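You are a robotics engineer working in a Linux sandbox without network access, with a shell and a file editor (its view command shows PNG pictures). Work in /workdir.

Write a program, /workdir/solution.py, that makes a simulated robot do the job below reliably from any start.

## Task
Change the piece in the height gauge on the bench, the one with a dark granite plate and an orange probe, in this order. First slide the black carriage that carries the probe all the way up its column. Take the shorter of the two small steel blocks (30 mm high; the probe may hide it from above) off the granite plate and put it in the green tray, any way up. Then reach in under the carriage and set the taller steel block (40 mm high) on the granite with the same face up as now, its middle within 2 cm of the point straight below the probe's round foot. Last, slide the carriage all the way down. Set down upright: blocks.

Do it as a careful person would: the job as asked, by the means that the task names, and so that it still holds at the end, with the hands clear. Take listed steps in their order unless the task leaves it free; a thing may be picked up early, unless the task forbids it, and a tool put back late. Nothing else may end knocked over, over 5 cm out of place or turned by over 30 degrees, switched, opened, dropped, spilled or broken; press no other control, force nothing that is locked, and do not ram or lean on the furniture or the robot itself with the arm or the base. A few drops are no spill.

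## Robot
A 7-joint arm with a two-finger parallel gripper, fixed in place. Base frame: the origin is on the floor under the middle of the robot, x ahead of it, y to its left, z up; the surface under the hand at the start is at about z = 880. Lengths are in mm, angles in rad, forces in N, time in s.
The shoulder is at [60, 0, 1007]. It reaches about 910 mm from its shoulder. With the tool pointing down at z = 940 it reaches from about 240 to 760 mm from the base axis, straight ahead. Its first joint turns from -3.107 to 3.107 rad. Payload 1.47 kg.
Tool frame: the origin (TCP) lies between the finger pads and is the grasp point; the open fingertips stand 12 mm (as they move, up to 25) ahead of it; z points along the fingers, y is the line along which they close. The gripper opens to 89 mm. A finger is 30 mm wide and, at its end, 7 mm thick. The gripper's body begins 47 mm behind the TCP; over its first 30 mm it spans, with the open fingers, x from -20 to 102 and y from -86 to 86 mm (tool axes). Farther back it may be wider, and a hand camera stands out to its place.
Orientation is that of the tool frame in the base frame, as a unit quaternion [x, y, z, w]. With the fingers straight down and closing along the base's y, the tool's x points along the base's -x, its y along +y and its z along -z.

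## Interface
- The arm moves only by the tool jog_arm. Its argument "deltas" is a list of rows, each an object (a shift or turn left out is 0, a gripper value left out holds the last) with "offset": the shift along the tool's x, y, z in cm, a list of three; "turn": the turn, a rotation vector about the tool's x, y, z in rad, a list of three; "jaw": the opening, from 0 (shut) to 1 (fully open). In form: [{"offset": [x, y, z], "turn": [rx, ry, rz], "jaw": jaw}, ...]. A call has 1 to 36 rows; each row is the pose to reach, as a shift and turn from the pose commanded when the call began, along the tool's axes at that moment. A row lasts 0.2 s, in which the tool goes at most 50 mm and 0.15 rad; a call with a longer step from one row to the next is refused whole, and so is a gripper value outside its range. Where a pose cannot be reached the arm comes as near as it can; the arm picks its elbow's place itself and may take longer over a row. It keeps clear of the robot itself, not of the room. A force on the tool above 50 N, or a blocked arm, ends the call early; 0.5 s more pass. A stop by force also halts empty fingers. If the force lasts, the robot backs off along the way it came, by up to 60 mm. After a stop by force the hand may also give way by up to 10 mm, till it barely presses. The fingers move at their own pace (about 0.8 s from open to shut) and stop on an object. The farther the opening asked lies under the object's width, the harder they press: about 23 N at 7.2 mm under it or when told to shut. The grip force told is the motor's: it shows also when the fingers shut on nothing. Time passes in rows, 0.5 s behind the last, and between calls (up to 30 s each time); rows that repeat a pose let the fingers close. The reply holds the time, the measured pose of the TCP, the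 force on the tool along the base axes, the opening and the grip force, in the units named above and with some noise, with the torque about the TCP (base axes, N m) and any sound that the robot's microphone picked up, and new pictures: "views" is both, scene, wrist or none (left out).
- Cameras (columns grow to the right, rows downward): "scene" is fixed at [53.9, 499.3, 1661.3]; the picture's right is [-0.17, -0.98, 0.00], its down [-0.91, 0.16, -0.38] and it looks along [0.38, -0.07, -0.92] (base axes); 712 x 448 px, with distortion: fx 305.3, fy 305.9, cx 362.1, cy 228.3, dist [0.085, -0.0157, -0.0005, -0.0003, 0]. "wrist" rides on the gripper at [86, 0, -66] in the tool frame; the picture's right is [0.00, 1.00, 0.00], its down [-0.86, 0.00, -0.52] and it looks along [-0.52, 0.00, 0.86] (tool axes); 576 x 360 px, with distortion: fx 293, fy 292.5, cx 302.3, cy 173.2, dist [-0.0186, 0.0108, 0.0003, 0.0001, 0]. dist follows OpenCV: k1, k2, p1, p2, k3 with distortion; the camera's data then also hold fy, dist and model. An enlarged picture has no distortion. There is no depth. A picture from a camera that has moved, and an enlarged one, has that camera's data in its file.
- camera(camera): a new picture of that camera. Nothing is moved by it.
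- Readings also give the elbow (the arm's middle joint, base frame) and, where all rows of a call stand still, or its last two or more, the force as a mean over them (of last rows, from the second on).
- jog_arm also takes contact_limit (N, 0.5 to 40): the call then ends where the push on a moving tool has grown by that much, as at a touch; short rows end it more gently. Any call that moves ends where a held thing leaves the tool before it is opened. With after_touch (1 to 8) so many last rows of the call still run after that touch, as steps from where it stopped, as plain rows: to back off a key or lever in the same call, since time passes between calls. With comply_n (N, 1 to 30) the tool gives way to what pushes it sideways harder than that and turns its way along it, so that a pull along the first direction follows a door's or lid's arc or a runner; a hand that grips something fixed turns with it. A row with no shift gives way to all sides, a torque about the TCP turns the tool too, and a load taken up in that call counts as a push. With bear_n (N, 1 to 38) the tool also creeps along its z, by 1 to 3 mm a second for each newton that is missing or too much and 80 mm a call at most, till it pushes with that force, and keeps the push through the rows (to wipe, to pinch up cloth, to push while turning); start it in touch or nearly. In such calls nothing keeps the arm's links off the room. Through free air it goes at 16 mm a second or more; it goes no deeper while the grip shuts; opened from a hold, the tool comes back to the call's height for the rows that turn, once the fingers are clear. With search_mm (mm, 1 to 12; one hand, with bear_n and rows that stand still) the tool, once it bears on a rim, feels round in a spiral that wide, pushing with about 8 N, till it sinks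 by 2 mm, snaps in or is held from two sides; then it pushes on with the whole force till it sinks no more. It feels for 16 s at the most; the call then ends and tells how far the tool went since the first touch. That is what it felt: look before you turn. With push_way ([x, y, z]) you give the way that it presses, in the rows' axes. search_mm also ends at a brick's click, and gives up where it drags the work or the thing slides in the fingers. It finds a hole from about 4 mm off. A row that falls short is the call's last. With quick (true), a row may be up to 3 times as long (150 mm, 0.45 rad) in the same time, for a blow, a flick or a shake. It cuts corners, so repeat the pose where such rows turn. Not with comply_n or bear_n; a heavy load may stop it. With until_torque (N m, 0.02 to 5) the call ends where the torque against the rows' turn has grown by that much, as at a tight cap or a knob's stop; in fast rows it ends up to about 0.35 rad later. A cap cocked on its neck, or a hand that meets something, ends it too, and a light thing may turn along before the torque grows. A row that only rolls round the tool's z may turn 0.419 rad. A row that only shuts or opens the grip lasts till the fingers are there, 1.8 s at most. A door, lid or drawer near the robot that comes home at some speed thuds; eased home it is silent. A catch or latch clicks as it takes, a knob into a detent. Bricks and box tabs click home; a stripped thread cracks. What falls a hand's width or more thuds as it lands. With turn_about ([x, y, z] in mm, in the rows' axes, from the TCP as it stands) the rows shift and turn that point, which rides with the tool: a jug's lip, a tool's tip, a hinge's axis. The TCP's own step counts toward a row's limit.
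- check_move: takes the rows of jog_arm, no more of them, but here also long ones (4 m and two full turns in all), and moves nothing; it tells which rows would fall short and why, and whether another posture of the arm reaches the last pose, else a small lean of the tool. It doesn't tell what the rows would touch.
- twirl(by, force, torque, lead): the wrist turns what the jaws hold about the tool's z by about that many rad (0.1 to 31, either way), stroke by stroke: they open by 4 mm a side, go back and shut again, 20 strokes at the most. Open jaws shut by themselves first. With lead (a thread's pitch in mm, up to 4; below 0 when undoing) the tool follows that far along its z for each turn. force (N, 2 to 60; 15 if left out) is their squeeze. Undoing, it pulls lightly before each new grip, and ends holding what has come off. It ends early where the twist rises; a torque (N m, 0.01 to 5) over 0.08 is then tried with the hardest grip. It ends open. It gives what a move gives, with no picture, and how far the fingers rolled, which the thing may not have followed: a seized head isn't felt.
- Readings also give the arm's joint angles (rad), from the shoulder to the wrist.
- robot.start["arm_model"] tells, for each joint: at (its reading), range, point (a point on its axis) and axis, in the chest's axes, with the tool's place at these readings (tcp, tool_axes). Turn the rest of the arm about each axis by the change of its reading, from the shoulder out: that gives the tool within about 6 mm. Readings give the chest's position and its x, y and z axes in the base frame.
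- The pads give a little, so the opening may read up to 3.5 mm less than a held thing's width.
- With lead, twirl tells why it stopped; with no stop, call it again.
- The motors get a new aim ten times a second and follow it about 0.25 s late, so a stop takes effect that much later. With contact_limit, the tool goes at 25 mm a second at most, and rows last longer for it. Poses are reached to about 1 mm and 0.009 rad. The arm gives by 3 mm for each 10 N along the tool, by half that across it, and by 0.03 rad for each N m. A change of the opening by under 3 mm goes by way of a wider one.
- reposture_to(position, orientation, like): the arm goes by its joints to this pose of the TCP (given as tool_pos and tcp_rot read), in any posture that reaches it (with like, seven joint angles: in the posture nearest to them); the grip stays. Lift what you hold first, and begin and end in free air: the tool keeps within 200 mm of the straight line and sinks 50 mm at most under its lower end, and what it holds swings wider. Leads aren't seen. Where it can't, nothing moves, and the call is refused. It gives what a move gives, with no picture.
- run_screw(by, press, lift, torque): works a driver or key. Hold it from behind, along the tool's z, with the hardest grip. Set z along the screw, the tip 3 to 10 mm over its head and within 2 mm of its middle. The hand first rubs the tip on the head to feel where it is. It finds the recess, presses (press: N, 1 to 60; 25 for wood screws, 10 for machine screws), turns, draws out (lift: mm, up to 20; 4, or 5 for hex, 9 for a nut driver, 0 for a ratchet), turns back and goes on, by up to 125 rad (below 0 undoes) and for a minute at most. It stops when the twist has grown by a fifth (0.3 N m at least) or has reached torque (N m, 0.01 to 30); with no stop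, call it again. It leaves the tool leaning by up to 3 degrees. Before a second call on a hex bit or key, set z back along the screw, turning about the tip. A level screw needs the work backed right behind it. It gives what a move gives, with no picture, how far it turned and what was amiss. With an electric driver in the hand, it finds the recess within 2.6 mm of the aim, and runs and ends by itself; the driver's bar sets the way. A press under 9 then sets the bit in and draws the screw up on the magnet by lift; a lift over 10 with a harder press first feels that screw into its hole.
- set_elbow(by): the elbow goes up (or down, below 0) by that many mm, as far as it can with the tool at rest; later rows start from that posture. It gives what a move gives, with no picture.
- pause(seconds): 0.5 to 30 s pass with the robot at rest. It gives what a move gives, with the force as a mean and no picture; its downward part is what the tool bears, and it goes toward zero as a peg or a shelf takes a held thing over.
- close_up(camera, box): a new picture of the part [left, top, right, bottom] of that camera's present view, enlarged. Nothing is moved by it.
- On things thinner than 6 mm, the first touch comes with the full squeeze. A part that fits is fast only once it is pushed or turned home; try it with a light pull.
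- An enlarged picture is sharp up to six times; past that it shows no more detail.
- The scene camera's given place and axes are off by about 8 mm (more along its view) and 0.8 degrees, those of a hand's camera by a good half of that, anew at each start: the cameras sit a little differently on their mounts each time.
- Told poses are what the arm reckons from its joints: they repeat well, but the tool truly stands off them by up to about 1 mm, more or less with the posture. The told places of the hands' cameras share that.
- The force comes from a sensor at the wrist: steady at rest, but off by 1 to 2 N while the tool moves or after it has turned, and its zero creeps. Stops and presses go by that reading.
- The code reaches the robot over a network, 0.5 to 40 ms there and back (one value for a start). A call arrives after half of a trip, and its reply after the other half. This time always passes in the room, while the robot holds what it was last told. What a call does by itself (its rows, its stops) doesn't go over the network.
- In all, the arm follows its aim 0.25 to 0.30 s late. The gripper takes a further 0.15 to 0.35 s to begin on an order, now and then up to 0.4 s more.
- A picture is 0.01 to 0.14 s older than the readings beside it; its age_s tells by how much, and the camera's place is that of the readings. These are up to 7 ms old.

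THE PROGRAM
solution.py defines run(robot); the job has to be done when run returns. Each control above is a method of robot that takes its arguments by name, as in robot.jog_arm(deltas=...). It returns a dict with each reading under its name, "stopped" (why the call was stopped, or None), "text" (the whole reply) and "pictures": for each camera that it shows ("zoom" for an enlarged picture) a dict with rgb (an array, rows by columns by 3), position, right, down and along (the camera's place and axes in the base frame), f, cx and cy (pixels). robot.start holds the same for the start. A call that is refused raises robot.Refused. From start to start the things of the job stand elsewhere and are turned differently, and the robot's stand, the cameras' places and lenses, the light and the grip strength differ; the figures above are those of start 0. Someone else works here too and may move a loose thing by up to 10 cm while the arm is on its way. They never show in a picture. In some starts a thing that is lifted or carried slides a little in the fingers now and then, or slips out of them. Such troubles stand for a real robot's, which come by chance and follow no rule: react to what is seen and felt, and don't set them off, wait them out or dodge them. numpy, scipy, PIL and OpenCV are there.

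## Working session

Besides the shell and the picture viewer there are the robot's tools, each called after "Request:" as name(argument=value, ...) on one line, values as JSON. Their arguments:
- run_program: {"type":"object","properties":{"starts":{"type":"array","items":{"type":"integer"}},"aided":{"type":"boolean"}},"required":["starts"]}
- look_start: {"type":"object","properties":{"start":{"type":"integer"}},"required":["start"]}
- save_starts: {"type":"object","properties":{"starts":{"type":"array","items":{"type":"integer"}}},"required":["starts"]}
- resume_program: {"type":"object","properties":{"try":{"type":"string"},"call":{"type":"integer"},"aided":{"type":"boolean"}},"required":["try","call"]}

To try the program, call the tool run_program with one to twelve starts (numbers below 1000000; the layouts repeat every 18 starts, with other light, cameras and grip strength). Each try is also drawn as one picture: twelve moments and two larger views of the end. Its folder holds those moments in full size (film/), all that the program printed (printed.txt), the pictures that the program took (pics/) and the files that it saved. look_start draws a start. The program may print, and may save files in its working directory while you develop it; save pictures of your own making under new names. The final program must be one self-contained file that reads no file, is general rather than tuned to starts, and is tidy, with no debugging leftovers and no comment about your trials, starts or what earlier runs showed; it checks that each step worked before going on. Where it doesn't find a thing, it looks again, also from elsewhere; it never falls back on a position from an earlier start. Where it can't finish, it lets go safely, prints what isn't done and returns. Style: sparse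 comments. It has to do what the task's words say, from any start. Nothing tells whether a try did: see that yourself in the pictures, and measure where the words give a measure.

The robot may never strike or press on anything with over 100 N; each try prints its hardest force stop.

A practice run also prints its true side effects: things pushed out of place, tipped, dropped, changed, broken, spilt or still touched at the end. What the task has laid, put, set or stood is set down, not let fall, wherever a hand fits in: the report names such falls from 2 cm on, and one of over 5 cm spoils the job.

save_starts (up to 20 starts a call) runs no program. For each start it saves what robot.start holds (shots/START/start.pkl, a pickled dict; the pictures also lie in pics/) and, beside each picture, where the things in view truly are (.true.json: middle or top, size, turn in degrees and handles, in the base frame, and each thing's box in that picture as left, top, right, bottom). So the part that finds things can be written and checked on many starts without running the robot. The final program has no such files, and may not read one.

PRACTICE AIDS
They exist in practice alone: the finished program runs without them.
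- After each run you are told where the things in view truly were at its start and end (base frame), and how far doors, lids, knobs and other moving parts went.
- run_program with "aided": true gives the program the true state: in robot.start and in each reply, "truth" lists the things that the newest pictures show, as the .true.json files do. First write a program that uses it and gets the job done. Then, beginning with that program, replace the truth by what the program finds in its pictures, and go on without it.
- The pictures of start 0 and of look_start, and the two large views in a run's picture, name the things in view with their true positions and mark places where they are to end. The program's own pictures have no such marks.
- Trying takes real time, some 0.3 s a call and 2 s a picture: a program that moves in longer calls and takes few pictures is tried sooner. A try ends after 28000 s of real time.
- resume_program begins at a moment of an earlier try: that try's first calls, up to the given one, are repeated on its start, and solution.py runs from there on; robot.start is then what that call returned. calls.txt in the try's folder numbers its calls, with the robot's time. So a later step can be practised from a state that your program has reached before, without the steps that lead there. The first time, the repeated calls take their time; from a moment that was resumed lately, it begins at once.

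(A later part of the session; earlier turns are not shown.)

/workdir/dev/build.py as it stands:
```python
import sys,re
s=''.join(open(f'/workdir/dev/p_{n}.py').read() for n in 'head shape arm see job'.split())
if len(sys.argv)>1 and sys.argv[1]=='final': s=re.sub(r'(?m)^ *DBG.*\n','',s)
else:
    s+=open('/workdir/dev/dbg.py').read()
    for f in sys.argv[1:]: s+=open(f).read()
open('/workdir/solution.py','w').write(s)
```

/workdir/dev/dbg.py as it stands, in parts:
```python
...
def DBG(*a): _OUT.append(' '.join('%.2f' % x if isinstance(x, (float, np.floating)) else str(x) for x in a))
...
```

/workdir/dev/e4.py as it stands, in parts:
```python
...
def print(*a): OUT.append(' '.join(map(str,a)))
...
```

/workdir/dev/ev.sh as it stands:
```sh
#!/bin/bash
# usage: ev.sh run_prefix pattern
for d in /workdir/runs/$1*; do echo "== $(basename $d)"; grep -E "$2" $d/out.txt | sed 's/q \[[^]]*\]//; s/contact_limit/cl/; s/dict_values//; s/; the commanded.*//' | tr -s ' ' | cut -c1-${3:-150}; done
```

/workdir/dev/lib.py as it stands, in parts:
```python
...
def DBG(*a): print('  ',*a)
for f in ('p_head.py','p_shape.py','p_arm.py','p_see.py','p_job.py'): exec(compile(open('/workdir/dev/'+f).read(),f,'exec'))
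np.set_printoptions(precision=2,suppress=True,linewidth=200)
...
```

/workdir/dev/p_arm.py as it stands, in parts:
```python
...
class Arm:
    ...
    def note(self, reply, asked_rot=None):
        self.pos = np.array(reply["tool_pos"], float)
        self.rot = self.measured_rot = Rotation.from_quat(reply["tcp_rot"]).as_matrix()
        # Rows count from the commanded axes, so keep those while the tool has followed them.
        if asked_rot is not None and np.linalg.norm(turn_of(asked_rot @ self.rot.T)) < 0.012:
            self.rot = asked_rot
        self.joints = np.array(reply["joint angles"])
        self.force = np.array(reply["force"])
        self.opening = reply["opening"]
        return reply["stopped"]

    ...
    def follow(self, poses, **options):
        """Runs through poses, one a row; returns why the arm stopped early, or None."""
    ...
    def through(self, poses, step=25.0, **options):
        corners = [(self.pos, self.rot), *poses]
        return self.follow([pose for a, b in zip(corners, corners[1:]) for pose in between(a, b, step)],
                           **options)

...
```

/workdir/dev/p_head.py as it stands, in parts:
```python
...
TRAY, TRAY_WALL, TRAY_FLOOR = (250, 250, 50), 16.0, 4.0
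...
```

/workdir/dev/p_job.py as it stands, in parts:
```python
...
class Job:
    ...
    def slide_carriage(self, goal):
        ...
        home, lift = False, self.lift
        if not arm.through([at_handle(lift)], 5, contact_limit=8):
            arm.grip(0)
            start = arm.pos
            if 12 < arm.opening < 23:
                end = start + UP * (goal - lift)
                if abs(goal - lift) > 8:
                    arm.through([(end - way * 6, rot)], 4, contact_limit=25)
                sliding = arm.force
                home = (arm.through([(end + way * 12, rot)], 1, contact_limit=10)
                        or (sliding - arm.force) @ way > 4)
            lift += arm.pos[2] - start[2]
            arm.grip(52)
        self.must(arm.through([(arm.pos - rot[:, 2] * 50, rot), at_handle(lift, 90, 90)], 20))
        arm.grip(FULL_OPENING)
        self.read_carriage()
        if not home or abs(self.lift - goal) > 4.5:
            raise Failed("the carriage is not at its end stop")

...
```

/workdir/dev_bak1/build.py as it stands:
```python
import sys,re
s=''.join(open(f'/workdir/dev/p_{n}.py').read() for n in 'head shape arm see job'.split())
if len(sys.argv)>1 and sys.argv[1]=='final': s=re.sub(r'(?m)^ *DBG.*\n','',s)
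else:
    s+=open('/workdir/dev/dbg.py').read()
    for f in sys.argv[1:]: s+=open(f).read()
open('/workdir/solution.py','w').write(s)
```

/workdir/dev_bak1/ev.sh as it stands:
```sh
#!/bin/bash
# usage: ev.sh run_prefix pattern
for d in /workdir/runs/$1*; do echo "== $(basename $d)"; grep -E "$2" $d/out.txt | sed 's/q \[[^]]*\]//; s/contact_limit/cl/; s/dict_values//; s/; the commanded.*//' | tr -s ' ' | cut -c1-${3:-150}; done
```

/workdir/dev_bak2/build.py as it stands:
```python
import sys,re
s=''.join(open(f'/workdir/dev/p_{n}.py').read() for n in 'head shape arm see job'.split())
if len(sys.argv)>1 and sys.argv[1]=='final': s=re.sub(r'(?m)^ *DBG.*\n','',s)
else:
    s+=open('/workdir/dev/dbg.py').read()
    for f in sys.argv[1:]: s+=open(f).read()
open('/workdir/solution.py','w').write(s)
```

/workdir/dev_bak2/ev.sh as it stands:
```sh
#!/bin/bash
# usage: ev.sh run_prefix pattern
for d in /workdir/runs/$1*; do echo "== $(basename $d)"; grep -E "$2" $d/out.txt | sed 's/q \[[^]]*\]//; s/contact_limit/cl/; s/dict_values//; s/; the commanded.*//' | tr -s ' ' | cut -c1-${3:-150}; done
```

Request:
run_program(starts=[123,108,3,5])

```text
start 123: the program ran to its end; ended at 260 s after 163 calls; force stops 0; side effects: none; picture: runs/014_start123/film.png
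truly, at the start (base frame, mm): probe carriage middle [841.0, 102.0, 1107.0], slid to 40.0 (shut 0.0, open 90.0); setting block middle [776.0, 108.0, 945.0], turned -9.0 degrees; parts tray middle [361.0, 195.0, 905.0], turned 2.0 degrees; setting block middle [342.0, -209.0, 900.0], turned -135.0 degrees; probe spot top [780.0, 100.0, 930.0], turned -90.0 degrees
truly, at the end (base frame, mm): probe carriage middle [841.0, 102.0, 1057.0], slid to 90.0 (shut 0.0, open 90.0); setting block middle [364.0, 194.0, 899.0], turned -9.0 degrees; parts tray middle [361.0, 195.0, 905.0], turned 2.0 degrees; setting block middle [779.0, 99.0, 950.0], turned -106.0 degrees; probe spot top [780.0, 100.0, 930.0], turned -90.0 degrees; probe plunger middle [780.0, 100.0, 992.0], slid to 40.0 (shut 0.0, open 60.0); calibration pallet middle [679.0, 425.0, 953.0], turned -90.0 degrees; zero button middle [946.0, -65.0, 985.0], slid to -0.0 (shut 0.0, open 3.0); parts brush middle [1030.0, 220.0, 897.0], turned -2.0 degrees; fixture pallet middle [1002.0, 425.0, 1065.0], turned -90.0 degrees; rubber stamp middle [810.0, -170.0, 919.0], turned -90.0 degrees
truly, parts that move: probe carriage slides from 0 (shut) to 90 (open) mm: 40 at the start, -0 to 90 on the way, 90 at the end; probe plunger slides from 0 (shut) to 60 (open) mm: -0 at the start, -0 to 40 on the way, 40 at the end; zero button slides from 0 (shut) to 3 (open) mm: -0 at the start, -0 to -0 on the way, -0 at the end; right swing clamp of pallet twenty-three turns from 0 (shut) to 95 (open) degrees: 0 at the start, 0 to 0 on the way, 0 at the end; spray bottle trigger turns from 0 (shut) to 20 (open) degrees: -0 at the start, -0 to -0 on the way, -0 at the end
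Done: short block in the tray, tall block under the probe, carriage down.

start 108: the program ran to its end; ended at 256 s after 163 calls; force stops 0; side effects: none; picture: runs/014_start108/film.png
truly, at the start (base frame, mm): probe carriage middle [593.0, 596.0, 1107.0], slid to 40.0 (shut 0.0, open 90.0); setting block middle [570.0, 554.0, 945.0], turned 32.0 degrees; parts tray middle [177.0, 389.0, 905.0], turned -45.0 degrees; setting block middle [373.0, 270.0, 900.0], turned 147.0 degrees; probe spot top [552.0, 552.0, 930.0], turned -45.0 degrees
truly, at the end (base frame, mm): probe carriage middle [593.0, 596.0, 1057.0], slid to 90.0 (shut 0.0, open 90.0); setting block middle [180.0, 391.0, 899.0], turned 30.0 degrees; parts tray middle [177.0, 389.0, 905.0], turned -45.0 degrees; setting block middle [552.0, 552.0, 950.0], turned 113.0 degrees; probe spot top [552.0, 552.0, 930.0], turned -45.0 degrees; probe plunger middle [552.0, 552.0, 992.0], slid to 40.0 (shut 0.0, open 60.0); calibration pallet middle [250.0, 710.0, 953.0], turned -45.0 degrees; zero button middle [786.0, 553.0, 985.0], slid to -0.0 (shut 0.0, open 3.0); parts brush middle [643.0, 813.0, 897.0], turned 43.0 degrees; fixture pallet middle [478.0, 938.0, 1065.0], turned -45.0 degrees; rubber stamp middle [764.0, 382.0, 919.0], turned -45.0 degrees
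truly, parts that move: probe carriage slides from 0 (shut) to 90 (open) mm: 40 at the start, -0 to 90 on the way, 90 at the end; probe plunger slides from 0 (shut) to 60 (open) mm: -0 at the start, -0 to 40 on the way, 40 at the end; zero button slides from 0 (shut) to 3 (open) mm: -0 at the start, -0 to -0 on the way, -0 at the end; right swing clamp of pallet twenty-three turns from 0 (shut) to 95 (open) degrees: 0 at the start, 0 to 0 on the way, 0 at the end; spray bottle trigger turns from 0 (shut) to 20 (open) degrees: -0 at the start, -0 to -0 on the way, -0 at the end
Done: short block in the tray, tall block under the probe, carriage down.

start 3: the program ran to its end; ended at 247 s after 162 calls; force stops 0; side effects: none; picture: runs/014_start3/film.png
truly, at the start (base frame, mm): probe carriage middle [593.0, 526.0, 1107.0], slid to 40.0 (shut 0.0, open 90.0); setting block middle [551.0, 481.0, 945.0], turned -45.0 degrees; parts tray middle [161.0, 289.0, 905.0], turned 49.0 degrees; setting block middle [558.0, 36.0, 900.0], turned 168.0 degrees; probe spot top [551.0, 481.0, 930.0], turned -45.0 degrees
truly, at the end (base frame, mm): probe carriage middle [593.0, 526.0, 1057.0], slid to 90.0 (shut 0.0, open 90.0); setting block middle [160.0, 288.0, 899.0], turned -45.0 degrees; parts tray middle [161.0, 289.0, 905.0], turned 49.0 degrees; setting block middle [551.0, 480.0, 950.0], turned -162.0 degrees; probe spot top [551.0, 481.0, 930.0], turned -45.0 degrees; probe plunger middle [551.0, 481.0, 992.0], slid to 40.0 (shut 0.0, open 60.0); right swing clamp of pallet twenty-three middle [491.0, 771.0, 1134.0], turned to 0.0 degrees (shut 0.0, open 95.0); calibration pallet middle [250.0, 639.0, 953.0], turned -45.0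 degrees; zero button middle [786.0, 482.0, 985.0], slid to -0.0 (shut 0.0, open 3.0); parts brush middle [643.0, 743.0, 897.0], turned 43.0 degrees; fixture pallet middle [478.0, 867.0, 1065.0], turned -45.0 degrees; cast housing middle [497.0, 886.0, 1102.0], turned -27.0 degrees; rubber stamp middle [764.0, 311.0, 919.0], turned -45.0 degrees
truly, parts that move: probe carriage slides from 0 (shut) to 90 (open) mm: 40 at the start, -0 to 90 on the way, 90 at the end; probe plunger slides from 0 (shut) to 60 (open) mm: -0 at the start, -0 to 40 on the way, 40 at the end; right swing clamp of pallet twenty-three turns from 0 (shut) to 95 (open) degrees: 0 at the start, 0 to 0 on the way, 0 at the end; spray bottle trigger turns from 0 (shut) to 20 (open) degrees: -0 at the start, -0 to -0 on the way, -0 at the end; zero button slides from 0 (shut) to 3 (open) mm: -0 at the start, -0 to -0 on the way, -0 at the end
Done: short block in the tray, tall block under the probe, carriage down.

start 5: the program ran to its end; ended at 313 s after 210 calls; force stops 0; side effects: none; picture: runs/014_start5/film.png
truly, at the start (base frame, mm): probe carriage middle [593.0, 596.0, 1107.0], slid to 40.0 (shut 0.0, open 90.0); setting block middle [532.0, 549.0, 945.0], turned 72.0 degrees; parts tray middle [177.0, 389.0, 905.0], turned -45.0 degrees; setting block middle [423.0, 129.0, 900.0], turned -46.0 degrees; probe spot top [551.0, 552.0, 930.0], turned -45.0 degrees
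truly, at the end (base frame, mm): probe carriage middle [593.0, 596.0, 1057.0], slid to 90.0 (shut 0.0, open 90.0); setting block middle [176.0, 396.0, 899.0], turned 69.0 degrees; parts tray middle [177.0, 389.0, 905.0], turned -45.0 degrees; setting block middle [552.0, 551.0, 950.0], turned -67.0 degrees; probe spot top [551.0, 552.0, 930.0], turned -45.0 degrees; probe plunger middle [551.0, 552.0, 992.0], slid to 40.0 (shut 0.0, open 60.0); right swing clamp of pallet twenty-three middle [491.0, 841.0, 1134.0], turned to 0.0 degrees (shut 0.0, open 95.0); calibration pallet middle [250.0, 710.0, 953.0], turned -45.0 degrees; zero button middle [786.0, 553.0, 985.0], slid to -0.0 (shut 0.0, open 3.0); parts brush middle [643.0, 813.0, 897.0], turned 43.0 degrees; fixture pallet middle [478.0, 938.0, 1065.0], turned -45.0 degrees; rubber stamp middle [764.0, 382.0, 919.0], turned -45.0 degrees; cast housing middle [497.0, 957.0, 1102.0], turned -27.0 degrees
truly, parts that move: probe carriage slides from 0 (shut) to 90 (open) mm: 40 at the start, -0 to 90 on the way, 90 at the end; probe plunger slides from 0 (shut) to 60 (open) mm: -0 at the start, -0 to 40 on the way, 40 at the end; zero button slides from 0 (shut) to 3 (open) mm: -0 at the start, -0 to -0 on the way, -0 at the end; right swing clamp of pallet twenty-three turns from 0 (shut) to 95 (open) degrees: 0 at the start, 0 to 0 on the way, 0 at the end; spray bottle trigger turns from 0 (shut) to 20 (open) degrees: -0 at the start, -0 to -0 on the way, -0 at the end
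Done: short block in the tray, tall block under the probe, carriage down.
```

```bash
cd /workdir/dev && cat > sm.sh <<'E'
#!/bin/bash
./ev.sh "$1" 'GRASP|TIP|PERCH|BLOCK|left the tool|REPOST|READING|LABEL|rejected|TRAY' 130 | sed -E 's/REPOSTURE.*/RP/; s/\) 2 \[.*//; s/^jog [0-9]+ \{[^}]*\} (\[[^]]*\]).*row ([0-9]+).*/SLIP\1r\2/; s/GRASP G\(turn -?[0-9]+ tilt /g/; s/ h[0-9]+ o[0-9]+\)//; s/ 7.00//; s/BLOCK /B/; s/ T\(/ /; s/rejected.*/rej/; s/([0-9]{2,3})\.[0-9] /\1 /g; s/ 35x30x30/ S/; s/ 35x30x40/ T/; s/ 250x250x50\)//' | tr '\n' '|' | sed 's/==/\n==/g'
E
chmod +x sm.sh; ./sm.sh 014
```

```text
== 014_start108|TRAY 0.77 178 389 879 45d|B0.94 371 269 879 147d T|B0.93 568 553 929 31d S|g42 b28|B0.93 435 438 929 31d S|g0 b0|B0.98 178 390 883 211d S|B0.93 371 269 879 146d T|g0 b0|B0.91 436 435 929 113d T|g42 b13|B0.87 549 551 929 115d T|READING 39.50|
== 014_start123|TRAY 0.81 363 194 879 2d|B0.91 341 -210 879 44d T|RP|B0.97 775 107 929 171d S|g42 b13|B0.98 617 97 929 171d S|g0 b0|B0.99 363 193 883 171d S|B0.98 341 -209 879 45d T|g0 b0|B0.93 615 83 929 74d T|g42 b13|B0.96 778 98 929 74d T|READING 39.00|
== 014_start3|TRAY 0.79 159 287 882 49d|B0.89 559 36 882 168d T|B0.88 552 481 932 136d S|g42 b13|B0.92 438 367 932 136d S|g0 b0|B0.92 160 288 886 136d S|B0.91 559 36 882 168d T|g0 b0|B0.96 438 368 932 18d T|g42 b13|B0.90 552 479 932 18d T|READING 38.00|
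== 014_start5|TRAY 0.58 181 387 879 135d|B0.93 422 127 879 133d T|B0.96 531 547 929 72d S|g42 b13|B0.96 439 441 929 72d S|g0 b0|B0.97 476 376 929 250d S|g0 b0|SLIP[363. 402 990.8]r8|TRAY 0.55 176 393 879 45d|B0.97 473 376 929 69d S|g0 b0|B0.99 175 394 883 69d S|B0.95 422 127 879 133d T|g0 b0|B0.96 438 437 929 113d T|g42 b13|RP|B0.97 552 549 929 114d T|READING 39.50|
```

```bash
cd /workdir/dev && python3 build.py final && cp ../solution.py /tmp/final.py && python3 build.py && wc /tmp/final.py && awk 'length>102{print FILENAME":"FNR": "length}' /tmp/final.py; grep -n '#' /tmp/final.py; python3 - <<'E'
import ast,collections,re
s=open('/tmp/final.py').read(); t=ast.parse(s)
words=collections.Counter(re.findall(r'\w+',s))
names=set()
for n in ast.walk(t):
    if isinstance(n,(ast.FunctionDef,ast.ClassDef)): names.add(n.name)
    if isinstance(n,ast.alias): names.add(n.asname or n.name)
    if isinstance(n,ast.Name) and isinstance(n.ctx,ast.Store): names.add(n.id)
    if isinstance(n,ast.Attribute) and isinstance(n.ctx,ast.Store): names.add(n.attr)
    if isinstance(n,ast.arg): names.add(n.arg)
print('once:',[n for n in names if words[n]<2])
for f in ast.walk(t):
    if isinstance(f,ast.FunctionDef):
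        st={n.id for n in ast.walk(f) if isinstance(n,ast.Name) and isinstance(n.ctx,ast.Store)}|{a.arg for a in f.args.args}
        ld={n.id for n in ast.walk(f) if isinstance(n,ast.Name) and isinstance(n.ctx,ast.Load)}
        if st-ld-{'_','self'}: print(f.name,st-ld)
E
```

```text
 1350  7728 66201 /tmp/final.py
/tmp/final.py:288: 103
/tmp/final.py:314: 104
/tmp/final.py:665: 103
/tmp/final.py:816: 104
/tmp/final.py:859: 104
/tmp/final.py:1194: 108
/tmp/final.py:1203: 103
/tmp/final.py:1239: 103
19:# The gauge's frame: origin on the granite below the probe, x toward the column, y to the left.
24:# Heights on the carriage, counted from the probe's foot when that hangs free.
28:# Each block's length, width and height: upright first, then lying on a side.
32:STAGE = (-160.0, 0.0, 0.0)  # open granite in front of the probe, where the grip is changed
34:ORANGE, GREEN = ((13, 36), 0.55), ((115, 175), 0.22)  # hues and least saturation
41:# ---------------------------------------------------------------- geometry
174:            slab((PLATE_BACK, -600, -100), (500, 600, 300)),  # the display and all else behind
176:            post(COLUMN_X, -42, 9, 0, lift + 125),  # the gas spring
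204:# ---------------------------------------------------------------- the arm
226:        # Rows count from the commanded axes, so keep those while the tool has followed them.
333:# ---------------------------------------------------------------- pictures
580:    plate -= 2 * np.sign(plate)  # the chamfer
746:# ---------------------------------------------------------------- the job
754:        self.places = {}  # where each block, SHORT or TALL, was last
755:        self.kind = TALL  # the block being worked on
763:    # -- moving clear of things
836:    # -- looking
839:        # Pictures lag behind the readings, so the arm has to be at rest.
1026:    # -- the carriage
1070:    # -- the blocks
1136:            self.find_tray()  # it may have shifted and left room for the next attempt
1263:            # A block that fell into the tray is set down afresh where the fingers have room.
once: ['run']
```

Request:
run_program(starts=[2001,2002,2003,2004,2008,2010,2014,2032])

```text
start 2001: the program ran to its end; ended at 288 s after 182 calls; force stops 0; side effects: none; picture: runs/015_start2001/film.png
truly, at the start (base frame, mm): probe carriage middle [593.0, 526.0, 1107.0], slid to 40.0 (shut 0.0, open 90.0); setting block middle [551.0, 481.0, 945.0], turned -45.0 degrees; parts tray middle [161.0, 289.0, 905.0], turned 49.0 degrees; setting block middle [558.0, 36.0, 900.0], turned 168.0 degrees; probe spot top [551.0, 481.0, 930.0], turned -45.0 degrees
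truly, at the end (base frame, mm): probe carriage middle [593.0, 526.0, 1057.0], slid to 90.0 (shut 0.0, open 90.0); setting block middle [158.0, 287.0, 899.0], turned -47.0 degrees; parts tray middle [161.0, 289.0, 905.0], turned 49.0 degrees; setting block middle [551.0, 480.0, 950.0], turned -161.0 degrees; probe spot top [551.0, 481.0, 930.0], turned -45.0 degrees; probe plunger middle [551.0, 481.0, 992.0], slid to 40.0 (shut 0.0, open 60.0); right swing clamp of pallet twenty-three middle [491.0, 771.0, 1134.0], turned to 0.0 degrees (shut 0.0, open 95.0); calibration pallet middle [250.0, 639.0, 953.0], turned -45.0 degrees; zero button middle [786.0, 482.0, 985.0], slid to -0.0 (shut 0.0, open 3.0); parts brush middle [643.0, 743.0, 897.0], turned 43.0 degrees; fixture pallet middle [478.0, 867.0, 1065.0], turned -45.0 degrees; rubber stamp middle [764.0, 311.0, 919.0], turned -45.0 degrees; cast housing middle [497.0, 886.0, 1102.0], turned -27.0 degrees
truly, parts that move: probe carriage slides from 0 (shut) to 90 (open) mm: 40 at the start, -0 to 90 on the way, 90 at the end; probe plunger slides from 0 (shut) to 60 (open) mm: -0 at the start, -0 to 40 on the way, 40 at the end; right swing clamp of pallet twenty-three turns from 0 (shut) to 95 (open) degrees: 0 at the start, 0 to 0 on the way, 0 at the end; spray bottle trigger turns from 0 (shut) to 20 (open) degrees: -0 at the start, -0 to -0 on the way, -0 at the end; zero button slides from 0 (shut) to 3 (open) mm: -0 at the start, -0 to -0 on the way, -0 at the end
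Done: short block in the tray, tall block under the probe, carriage down.

start 2002: the simulator could not run this start; take another

start 2003: the program ran to its end; ended at 308 s after 206 calls; force stops 0; side effects: none; picture: runs/015_start2003/film.png
truly, at the start (base frame, mm): probe carriage middle [593.0, 596.0, 1107.0], slid to 40.0 (shut 0.0, open 90.0); setting block middle [532.0, 549.0, 945.0], turned 72.0 degrees; parts tray middle [177.0, 389.0, 905.0], turned -45.0 degrees; setting block middle [423.0, 129.0, 900.0], turned -46.0 degrees; probe spot top [551.0, 552.0, 930.0], turned -45.0 degrees
truly, at the end (base frame, mm): probe carriage middle [593.0, 596.0, 1057.0], slid to 90.0 (shut 0.0, open 90.0); setting block middle [176.0, 394.0, 899.0], turned 75.0 degrees; parts tray middle [177.0, 389.0, 905.0], turned -45.0 degrees; setting block middle [551.0, 553.0, 950.0], turned -67.0 degrees; probe spot top [551.0, 552.0, 930.0], turned -45.0 degrees; probe plunger middle [551.0, 552.0, 992.0], slid to 40.0 (shut 0.0, open 60.0); calibration pallet middle [250.0, 710.0, 953.0], turned -45.0 degrees; zero button middle [786.0, 553.0, 985.0], slid to -0.0 (shut 0.0, open 3.0); parts brush middle [643.0, 813.0, 897.0], turned 43.0 degrees; rubber stamp middle [764.0, 382.0, 919.0], turned -45.0 degrees
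truly, parts that move: probe carriage slides from 0 (shut) to 90 (open) mm: 40 at the start, -0 to 90 on the way, 90 at the end; probe plunger slides from 0 (shut) to 60 (open) mm: -0 at the start, -0 to 40 on the way, 40 at the end; zero button slides from 0 (shut) to 3 (open) mm: -0 at the start, -0 to -0 on the way, -0 at the end; right swing clamp of pallet twenty-three turns from 0 (shut) to 95 (open) degrees: 0 at the start, 0 to 0 on the way, 0 at the end; spray bottle trigger turns from 0 (shut) to 20 (open) degrees: -0 at the start, -0 to -0 on the way, -0 at the end
Done: short block in the tray, tall block under the probe, carriage down.

start 2004: the program ran to its end; ended at 311 s after 209 calls; force stops 0; side effects: none; picture: runs/015_start2004/film.png
truly, at the start (base frame, mm): probe carriage middle [526.0, -664.0, 1107.0], slid to 40.0 (shut 0.0, open 90.0); setting block middle [484.0, -612.0, 945.0], turned -84.0 degrees; parts tray middle [318.0, -247.0, 905.0], turned -135.0 degrees; setting block middle [52.0, -556.0, 900.0], turned -99.0 degrees; probe spot top [481.0, -622.0, 930.0], turned -135.0 degrees
truly, at the end (base frame, mm): probe carriage middle [526.0, -664.0, 1057.0], slid to 90.0 (shut 0.0, open 90.0); setting block middle [319.0, -255.0, 899.0], turned -95.0 degrees; parts tray middle [318.0, -247.0, 905.0], turned -135.0 degrees; setting block middle [481.0, -622.0, 950.0], turned -84.0 degrees; probe spot top [481.0, -622.0, 930.0], turned -135.0 degrees; probe plunger middle [481.0, -622.0, 992.0], slid to 40.0 (shut 0.0, open 60.0); right swing clamp of pallet twenty-three middle [771.0, -561.0, 1134.0], turned to 0.0 degrees (shut 0.0, open 95.0); calibration pallet middle [639.0, -321.0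, 953.0], turned -135.0 degrees; parts brush middle [743.0, -714.0, 897.0], turned -47.0 degrees; fixture pallet middle [867.0, -549.0, 1065.0], turned -135.0 degrees; cast housing middle [886.0, -568.0, 1102.0], turned -117.0 degrees; rubber stamp middle [311.0, -834.0, 919.0], turned -135.0 degrees
truly, parts that move: probe carriage slides from 0 (shut) to 90 (open) mm: 40 at the start, -0 to 90 on the way, 90 at the end; probe plunger slides from 0 (shut) to 60 (open) mm: -0 at the start, -0 to 40 on the way, 40 at the end; right swing clamp of pallet twenty-three turns from 0 (shut) to 95 (open) degrees: 0 at the start, 0 to 0 on the way, 0 at the end; spray bottle trigger turns from 0 (shut) to 20 (open) degrees: -0 at the start, -0 to -0 on the way, -0 at the end; left swing clamp of pallet twenty-three turns from 0 (shut) to 95 (open) degrees: 0 at the start, 0 to 0 on the way, 0 at the end; zero button slides from 0 (shut) to 3 (open) mm: -0 at the start, -0 to -0 on the way, -0 at the end
Done: short block in the tray, tall block under the probe, carriage down.

start 2008: the program ran to its end; ended at 262 s after 163 calls; force stops 0; side effects: none; picture: runs/015_start2008/film.png
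truly, at the start (base frame, mm): probe carriage middle [664.0, 526.0, 1107.0], slid to 40.0 (shut 0.0, open 90.0); setting block middle [639.0, 480.0, 945.0], turned 23.0 degrees; parts tray middle [247.0, 318.0, 905.0], turned -45.0 degrees; setting block middle [459.0, 284.0, 900.0], turned 180.0 degrees; probe spot top [622.0, 481.0, 930.0], turned -45.0 degrees
truly, at the end (base frame, mm): probe carriage middle [664.0, 526.0, 1058.0], slid to 88.9 (shut 0.0, open 90.0); setting block middle [247.0, 315.0, 899.0], turned 22.0 degrees; parts tray middle [247.0, 318.0, 905.0], turned -45.0 degrees; setting block middle [622.0, 480.0, 950.0], turned -166.0 degrees; probe spot top [622.0, 481.0, 930.0], turned -45.0 degrees; probe plunger middle [622.0, 481.0, 992.0], slid to 38.9 (shut 0.0, open 60.0); calibration pallet middle [320.0, 639.0, 953.0], turned -45.0 degrees; zero button middle [856.0, 482.0, 985.0], slid to -0.0 (shut 0.0, open 3.0); parts brush middle [714.0, 743.0, 897.0], turned 43.0 degrees; fixture pallet middle [549.0, 867.0, 1065.0], turned -45.0 degrees; rubber stamp middle [834.0, 311.0, 919.0], turned -45.0 degrees; route card middle [704.0, 131.0, 880.0], turned -42.0 degrees
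truly, parts that move: probe carriage slides from 0 (shut) to 90 (open) mm: 40 at the start, -0 to 90 on the way, 88.9 at the end; probe plunger slides from 0 (shut) to 60 (open) mm: -0 at the start, -0 to 40 on the way, 38.9 at the end; zero button slides from 0 (shut) to 3 (open) mm: -0 at the start, -0 to -0 on the way, -0 at the end; right swing clamp of pallet twenty-three turns from 0 (shut) to 95 (open) degrees: 0 at the start, 0 to 0 on the way, 0 at the end; spray bottle trigger turns from 0 (shut) to 20 (open) degrees: -0 at the start, -0 to -0 on the way, -0 at the end
Done: short block in the tray, tall block under the probe, carriage down.

start 2010: the program ran to its end; ended at 260 s after 164 calls; force stops 0; side effects: none; picture: runs/015_start2010/film.png
truly, at the start (base frame, mm): probe carriage middle [841.0, 102.0, 1107.0], slid to 40.0 (shut 0.0, open 90.0); setting block middle [783.0, 87.0, 945.0], turned -25.0 degrees; parts tray middle [400.0, 250.0, 905.0], turned -90.0 degrees; setting block middle [420.0, 48.0, 900.0], turned -105.0 degrees; probe spot top [780.0, 100.0, 930.0], turned -90.0 degrees
truly, at the end (base frame, mm): probe carriage middle [841.0, 102.0, 1057.0], slid to 90.0 (shut 0.0, open 90.0); setting block middle [396.0, 254.0, 899.0], turned -26.0 degrees; parts tray middle [400.0, 250.0, 905.0], turned -90.0 degrees; setting block middle [779.0, 100.0, 950.0], turned -107.0 degrees; probe spot top [780.0, 100.0, 930.0], turned -90.0 degrees; probe plunger middle [780.0, 100.0, 992.0], slid to 40.0 (shut 0.0, open 60.0); right swing clamp of pallet twenty-three middle [942.0, 347.0, 1134.0], turned to 0.0 degrees (shut 0.0, open 95.0); calibration pallet middle [679.0, 425.0, 953.0], turned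 -90.0 degrees; parts brush middle [1030.0, 220.0, 897.0], turned -2.0 degrees; fixture pallet middle [1002.0, 425.0, 1065.0], turned -90.0 degrees; cast housing middle [1028.0, 425.0, 1102.0], turned -72.0 degrees; rubber stamp middle [810.0, -170.0, 919.0], turned -90.0 degrees
truly, parts that move: probe carriage slides from 0 (shut) to 90 (open) mm: 40 at the start, -0 to 90 on the way, 90 at the end; probe plunger slides from 0 (shut) to 60 (open) mm: -0 at the start, -0 to 40 on the way, 40 at the end; right swing clamp of pallet twenty-three turns from 0 (shut) to 95 (open) degrees: 0 at the start, 0 to 0 on the way, 0 at the end; spray bottle trigger turns from 0 (shut) to 20 (open) degrees: -0 at the start, -0 to -0 on the way, -0 at the end; zero button slides from 0 (shut) to 3 (open) mm: -0 at the start, -0 to -0 on the way, -0 at the end
Done: short block in the tray, tall block under the probe, carriage down.

start 2014: the simulator could not run this start; take another

start 2032: the simulator could not run this start; take another
```

```bash
cd /workdir/dev && ./sm.sh 015; echo; for s in 2008 2010; do ./ev.sh 015_start$s '.' 170 | sed -n '/GAUGE/p; /STEP slide the carriage up/,/STEP put/p; /STEP slide the carriage down/,$p' | grep -vE '^(travel|pic)' | sed 's/ None$//; s/: the force.*//'; done
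```

```text
== 015_start2001|TRAY 0.62 157 287 881 49d|B0.94 558 35 881 -12d T|RP|B0.85 552 481 931 135d S|g42 b13|RP|B0.92 559 531 931 133d S|g42 b32 4.50|B0.93 438 370 931 133d S|g0 b0|B0.98 157 287 885 132d S|B0.92 558 35 881 168d T|g0 b0|B0.99 437 367 931 19d T|g42 b13|B0.94 551 480 931 18d T|READING 39.00|
== 015_start2003|TRAY 0.58 179 388 880 45d|B0.87 421 129 880 135d T|B0.89 529 549 930 74d S|g42 b13|B0.88 477 567 930 73d S|g42 b13|B0.93 434 438 930 74d S|g0 b0|SLIP[262 423 993.9]r11|TRAY 0.53 175 394 880 45d|B0.96 404 442 930 75d S|g0 b0|B0.96 173 395 884 76d S|B0.91 421 130 880 133d T|g0 b0|B0.90 435 437 930 113d T|g42 b13|RP|B0.93 548 553 930 114d T|READING 38.50|
== 015_start2004|TRAY 0.51 318 -241 877 45d|B0.90 52 -557 877 261d T|B0.88 485 -613 927 95d S|g42 b13|B0.89 369 -511 927 95d S|g0 b0|SLIP[ 345 -311 989.3]r12|RP|TRAY 0.56 318 -255 877 45d|B0.93 359 -456 927 264d S|g0 b0|B0.95 318 -255 881 85d S|B0.91 52 -556 877 80d T|g0 b0|B0.91 42 -615 877 79d T|g0 b0|RP|B0.98 368 -509 927 96d T|g42 b13|B0.86 481 -626 927 95d T|READING 41.00|
== 015_start2008|TRAY 0.71 246 313 880 135d|B0.85 459 283 880 1d T|B0.96 639 478 930 22d S|g42 b24|B0.96 509 366 930 23d S|g0 b0|B0.98 247 314 884 22d S|B0.93 458 282 880 -1d T|g0 b-17 2.00|B0.97 508 366 930 194d T|g42 b13|B0.97 622 478 930 14d T|READING 39.50|
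== 015_start2010|TRAY 0.56 396 253 880 0d|B0.94 420 48 880 254d T|RP|B0.98 783 86 930 155d S|g42 b16|B0.93 621 99 930 154d S|g0 b0|B0.97 397 253 884 153d S|B0.97 420 47 880 254d T|g0 b0|B0.98 621 98 930 73d T|g42 b13|B0.92 779 99 930 74d T|READING 39.00|
GAUGE 0.58 T(622.0 479.7 930.2 45d 0x0x0) 49.95
STEP slide the carriage up
jog 17 {} [ 505.3 474.2 1157.4] err [-0.52 0.04 -0.42] 0.00 F [ 0.7 -1. -0.8] 88.80
CARRIAGE 50.00 0.51
grip 52 52.00 [ 505.8 474.3 1157.9] [ 0.9 -0.9 -0.5]
jog 5 {} [ 590.9 557.9 1138.9] err [ 0.19 -0.64 -0.42] 0.00 F [ 1.1 -0.8 -0.1] 52.00
jog 10 {'cl': 8} [ 618.6 586.9 1114.8] err [-0.37 0.26 0.38] 0.00 F [-0.3 -0.3 -0.3] 52.00
grip 0 17.60 [ 618.7 586.9 1114.7] [ 0.6 -0.4 0.2]
jog 9 {'cl': 25} [ 618.9 587. 1148. ] err [ 0.2 0.1 -0.7] 0.01 F [-0.8 -1.1 -4.3] 17.60
jog 19 {'cl': 10} [ 618.6 587. 1154.7] err [ -0.1 0.1 -12. ] 0.01 F [-0.5 -0.4 -3.3] 17.60 stopped in row 19
grip 52 52.00 [ 618.6 587. 1154.8] [0. 0. 0.2]
jog 9 {} [ 505.2 473.9 1195.6] err [-0.62 -0.26 -2.27] 0.01 F [ 0. -0.3 0.3] 52.00
grip 89.00 88.80 [ 505.3 474. 1196.1] [0. 0. 0.4]
CARRIAGE 90.50 0.47
STEP put the short block in the tray
STEP slide the carriage down
jog 7 {} [ 505.3 474.3 1198.3] err [-0.52 0.14 -0.07] 0.01 F [ 1. -0.7 -0.3] 88.30
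CARRIAGE 90.50 0.50
grip 52 51.50 [ 505.6 474.4 1198.4] [ 0.8 -0.8 -0.2]
jog 5 {} [ 591. 558.1 1179.8] err [ 0.29 -0.44 -0.02] 0.01 F [ 0.9 -1.1 0.1] 51.50
jog 10 {'cl': 8} [ 618.8 586.4 1155.3] err [-0.17 -0.24 0.38] 0.01 F [ 0.1 -0.1 0. ] 51.50
grip 0 17.60 [ 618.9 586.5 1154.9] [0.6 0.3 0.2]
jog 22 {'cl': 25} [ 619. 586.8 1077.8] err [0.1 0.3 7.4] 0.01 F [-0.2 -0.2 5.1] 17.60
jog 26 {'cl': 10} [ 619. 586.8 1064.4] err [ 0.1 0.3 12. ] 0.03 F [ 1.1 1.1 14. ] 17.60
grip 52 52.50 [ 619.1 586.8 1064.4] [-0.2 0.2 0.1]
jog 9 {} [ 506.3 474.6 1093.4] err [ 0.48 0.44 -14.47] 0.03 F [-0.1 0.1 0.3] 52.50
grip 89.00 88.80 [ 506.3 474.4 1092.3] [-0.2 0.2 0.1]
CARRIAGE 1.00 0.54
READING 39.50
GAUGE 0.57 T(780.4 99.2 930.9 0d 0x0x0) 50.59
STEP slide the carriage up
jog 11 {} [ 694.5 177.7 1158.7] err [ 0.65 0.8 -0.52] 0.00 F [-2.1 2.8 1.1] 88.80
CARRIAGE 49.50 0.54
grip 52 52.00 [ 694.7 176.9 1158.4] [-1.8 2.5 0.9]
jog 5 {} [ 813.2 177.6 1140. ] err [-0.33 0.34 0.42] 0.00 F [-1.8 2.4 1.1] 52.00
jog 10 {'cl': 8} [ 853.6 177.5 1114.2] err [ 0.21 0.12 -0.47] 0.00 F [0. 0.3 0. ] 52.00
grip 0 17.60 [ 853.4 177.3 1114.1] [ 0.2 -0.1 0. ]
jog 9 {'cl': 25} [ 853.4 177.2 1148.5] err [ 0. -0.1 -0.1] 0.00 F [-1.5 0.2 -3.7] 17.60
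jog 19 {'cl': 10} [ 853.2 177.4 1154. ] err [ -0.2 0.1 -12.6] 0.01 F [-0.4 0.1 -3.4] 17.60 stopped in row 16
grip 52 52.00 [ 853.1 177.4 1154.2] [0.3 0. 0. ]
jog 9 {} [ 694.4 175.9 1197.2] err [ 0.55 -1. -0.83] 0.00 F [-0.1 -0.3 -0.2] 52.00
grip 89.00 88.80 [ 694. 177.1 1198.6] [0.2 0. 0. ]
CARRIAGE 89.50 0.53
STEP put the short block in the tray
STEP slide the carriage down
jog 5 {} [ 694. 176.8 1197.9] err [ 0.15 -0.1 -0.23] 0.01 F [-1.6 1. 0.9] 88.30
CARRIAGE 90.00 0.52
grip 52 51.60 [ 694.1 177. 1198. ] [-1.7 1. 0.9]
jog 5 {} [ 813.8 176.9 1179.6] err [ 0.27 -0.36 -0.48] 0.01 F [-2. 1.3 0.1] 51.60
jog 10 {'cl': 8} [ 853. 177.9 1155. ] err [-0.39 0.52 -0.17] 0.01 F [-0.4 0. 0.1] 51.60
grip 0 17.60 [ 852.7 177.8 1154.1] [-3.1 -0.7 0. ]
jog 22 {'cl': 25} [ 852.8 177.9 1078.9] err [0.1 0.1 8.8] 0.01 F [-0.2 -0.4 4.8] 17.60
jog 27 {'cl': 10} [ 852.8 177.8 1064.2] err [ 0.1 0. 12.1] 0.02 F [-4.3 -0.9 0.2] 17.60 stopped in row 27
grip 52 52.00 [ 852.8 177.8 1064.1] [-0.2 0.2 0.1]
jog 9 {} [ 695.5 176.8 1111.1] err [ 1.65 -0.1 2.37] 0.02 F [-0.3 0.1 0.1] 52.00
grip 89.00 88.80 [ 695.6 177.1 1110.9] [-0.1 0. -0.1]
CARRIAGE 0.00 0.59
READING 39.00
```

```bash
cd /workdir/runs && python3 - <<'E'
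import re,glob,numpy as np
for d in sorted(glob.glob('01[2345]*')):
    o=open(d+'/out.txt').read()
    g=re.findall(r'GAUGE \S+ T\((\S+) (\S+) (\S+)',o)[-1]
    st=re.findall(r"jog (\d+) \{'contact_limit': 10\} \[ *\S+ +\S+ +([\d.]+).*?(None|row \d+)",o)
    c=re.findall(r'CARRIAGE (\S+)',o)
    cal=re.findall(r'calib (.*)',o)[-1]; fi=re.findall(r'fingers (.*)',o)[-1]
    print(d[4:],g[2],' '.join('%s:%s/%s'%(s[1],s[2][4:],s[0]) for s in st),' '.join(x[:-1] for x in c[1:]),' '.join(cal.split()).split('] [')[0],cal.split()[-1],fi.split()[-1])
E
```

```text
start108 930.4 1154.7:19/19 1063.8:/25 89.5 89.5 0.0 [91, 109, 96 0.11 0.61
start109 931.0 1154.5:15/20 1064.:/23 88.5 88.5 -1.0 [76, 98, 96 0.17 0.58
start110 930.8 1154.7:17/19 1063.8:25/25 89.5 89.5 -0.5 [104, 105, 81 0.15 0.52
start111 930.5 1154.4:17/19 1063.7:/23 89.0 89.5 -0.5 [100, 98, 109 0.15 0.66
start113 931.2 1154.5:16/17 1063.6:/28 90.0 90.0 -0.5 [80, 84, 102 0.22 0.47
start114 929.1 1154.4:18/18 1064.7:26/26 92.0 92.0 2.0 [104, 121, 106 0.13 0.48
start115 929.3 1154.:18/20 1063.4:28/28 91.5 91.5 1.0 [107, 117, 120 0.18 0.45
start116 930.0 1153.3:15/18 1062.7:/25 89.0 88.5 -1.5 [88, 106, 112 0.14 0.44
start112 928.3 1153.4:18/18 1063.1:27/27 91.0 90.5 0.5 [104, 105, 106 0.16 0.49
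start117 931.0 1154.7:14/19 1064.4:/27 89.5 90.0 0.0 [114, 118, 110 0.12 0.66
start118 930.2 1154.1:19/19 1063.7:28/28 90.0 90.0 0.5 [110, 109, 100 0.30 0.39
start119 930.6 1153.8:16/17 1063.6:/26 90.0 90.0 0.0 [80, 97, 104 0.14 0.48
start120 929.3 1155.6:/19 1064.7:27/27 92.5 92.0 1.5 [94, 93, 77 0.25 0.42
start121 928.9 1154.2:17/19 1064.5:23/23 90.5 90.0 0.5 [101, 111, 108 0.14 0.57
start122 928.2 1154.1:17/20 1064.1:24/24 91.5 91.5 1.5 [90, 110, 106 0.13 0.48
start123 929.1 1154.3:14/21 90.0 [79, 103, 105 0.12 0.52
start125 931.8 1154.4:14/16 1064.1:/26 88.5 89.0 -1.0 [84, 104, 109 0.24 0.69
start108 929.5 1153.8:15/20 1063.9:/27 90.0 90.0 0.5 [92, 108, 95 0.13 0.57
start123 929.6 1154.9:17/19 1063.8:24/24 90.0 90.0 0.0 [79, 102, 105 0.13 0.52
start3 932.3 1154.7:16/17 1064.7:29/29 89.0 89.0 -1.0 [95, 50, 108 0.24 0.47
start5 929.8 1154.7:17/19 1064.3:26/26 90.0 90.5 0.5 [100, 114, 109 0.15 0.51
start2001 931.7 1156.:19/20 1065.5:/24 90.0 90.0 0.0 [107, 111, 104 0.24 0.64
start2003 930.7 1154.4:14/22 1063.9:/26 89.0 89.0 -0.5 [94, 107, 111 0.12 0.43
start2004 927.0 1152.5:17/17 1062.3:28/29 92.5 92.5 2.5 [101, 102, 108 0.16 0.52
start2008 930.2 1154.7:19/19 1064.4:/26 90.5 90.5 1.0 [114, 117, 110 0.14 0.60
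start2010 930.9 1154.:16/19 1064.2:27/27 89.5 90.0 0.0 [106, 104, 81 0.12 0.50
```

```bash
cd /workdir/dev && python3 - <<'E'
j=open('p_job.py').read()
old='''                sliding = arm.force
                home = (arm.through([(end + way * 12, rot)], 1, contact_limit=10)
                        or (sliding - arm.force) @ way > 4)
'''
assert old in j
j=j.replace(old,'''                push = np.linspace(arm.pos, end + way * 26, 37)[1:]
                home = arm.follow([(pos, rot) for pos in push], contact_limit=10)
''')
open('p_job.py','w').write(j)
a=open('p_arm.py').read()
a=a.replace('''        self.force = np.array(reply["force"])
''','''        DBG(); self.force = np.array(reply["force"])
''').replace('DBG(); self.force','DBG; self.force')
open('p_arm.py','w').write(a)
E
grep -n "force" p_*.py | cut -c1-120; for n in 288 314 665 816 859 1194 1203 1239; do sed -n "${n}p" /tmp/final.py; done; awk 'length>100' /tmp/final.py | wc -l
```

```text
p_arm.py:27:        DBG; self.force = np.array(reply["force"])
p_arm.py:105:            DBG("jog", len(rows), options, self.pos, "err", self.pos - part[-1][0], np.linalg.norm(turn_of(
p_arm.py:130:        DBG("grip", opening, self.opening, self.pos, self.force)
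        rows = max(max(np.linalg.norm(b[0] - a[0]) / 38, np.linalg.norm(turn_of(b[1] @ a[1].T)) / 0.12)
        return self.follow([pose for a, b in zip(corners, corners[1:]) for pose in between(a, b, step)],
        flat = cv2.remap(np.log(view.rgb.mean(2, dtype=np.float32) + 10), spots, None, cv2.INTER_CUBIC)
            return at - axes[:, 2] * back - unit(out) * inward + UP * np.clip(1230 - at[2], 0, up), axes
                pos = self.arm.shoulder * [1, 1, 0] + level(azimuth + turn) * 400 + UP * (BENCH_Z + 340)
        ways = [[(start + back * out + UP * 4, rot), (end + back * into + UP * 4, rot), (end + UP * 3, rot)]
        self.arm.through([(start + back * 2 + UP * 3, rot), *max(ways, key=room)], 5, contact_limit=12)
        points = np.vstack([around * [1, 1, 0] + UP * (self.bench + z) for z in (TRAY_FLOOR, TRAY[2])])
23
```

```bash
cd /workdir/dev && for f in p_*.py; do awk -v f=$f 'length>100 && $0 !~ /^ *DBG/ {print f":"FNR":"$0}' $f; done
```

```text
p_arm.py:85:        rows = max(max(np.linalg.norm(b[0] - a[0]) / 38, np.linalg.norm(turn_of(b[1] @ a[1].T)) / 0.12)
p_arm.py:100:            while np.linalg.norm([turn_of(self.rot.T @ rot) for _, rot in part], axis=1).max() > 2.9:
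p_arm.py:112:        return self.follow([pose for a, b in zip(corners, corners[1:]) for pose in between(a, b, step)],
p_job.py:71:            return at - axes[:, 2] * back - unit(out) * inward + UP * np.clip(1230 - at[2], 0, up), axes
p_job.py:103:        half = np.clip(50 * view.focal[1] / view.depth(point), 40, 120) * view.extent / view.extent[1]
p_job.py:117:                pos = self.arm.shoulder * [1, 1, 0] + level(azimuth + turn) * 400 + UP * (BENCH_Z + 340)
p_job.py:198:        """A grid of the places round a point where the block could stand, or be caught on an edge."""
p_job.py:286:                upright, inverted = label_match(close, fit_block([close], block, (1, 0.5))[1], normal)
p_job.py:339:        """The best grasp that has room at the block and, given a goal under the probe, there too."""
p_job.py:351:                    options.append((cost + abs(behind) / 6 + height / 6 - spare / 10 + 12 * abs(skew),
p_job.py:370:        """A grasp for tipping the tall block to the left, end over end, if it lies right for that."""
p_job.py:463:        ways = [[(start + back * out + UP * 4, rot), (end + back * into + UP * 4, rot), (end + UP * 3, rot)]
p_job.py:472:        self.arm.through([(start + back * 2 + UP * 3, rot), *max(ways, key=room)], 5, contact_limit=12)
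p_job.py:475:        """Carries a block held from above: low, but clear of edges even if it slides to the tips."""
p_job.py:508:        points = np.vstack([around * [1, 1, 0] + UP * (self.bench + z) for z in (TRAY_FLOOR, TRAY[2])])
p_job.py:524:            return abs(turn) + self.effort(grasp.pose(there)) + 20 * (not self.fits(grasp, there, 7))
p_see.py:203:        ink[32 - height:32, left:left + width] = cv2.resize(drawn[y:y + h, x:x + w], (width, height),
p_see.py:257:                             (np.array([[COLUMN_X, y, HANDLE_Z] for y in (35, 98)]), HANDLE_RADIUS)):
p_see.py:334:        flat = cv2.remap(np.log(view.rgb.mean(2, dtype=np.float32) + 10), spots, None, cv2.INTER_CUBIC)
p_see.py:352:                shift = turned(UP * gauge.yaw) @ [row - reach + fine[0], column - reach + fine[1], 0]
p_see.py:353:                matches.append((views[a].pixels(ground[i, j]), views[b].pixels(ground[i, j] + shift)))
p_see.py:361:    tips = np.array([[0, side * first.opening / 2, finger_reach(first.opening)] for side in (-1, 1)])
p_shape.py:60:            post(0, 0, FOOT_RADIUS, lift, lift + FOOT_HEIGHT), post(0, 0, 4, lift, lift + PROBE_LOW),
```

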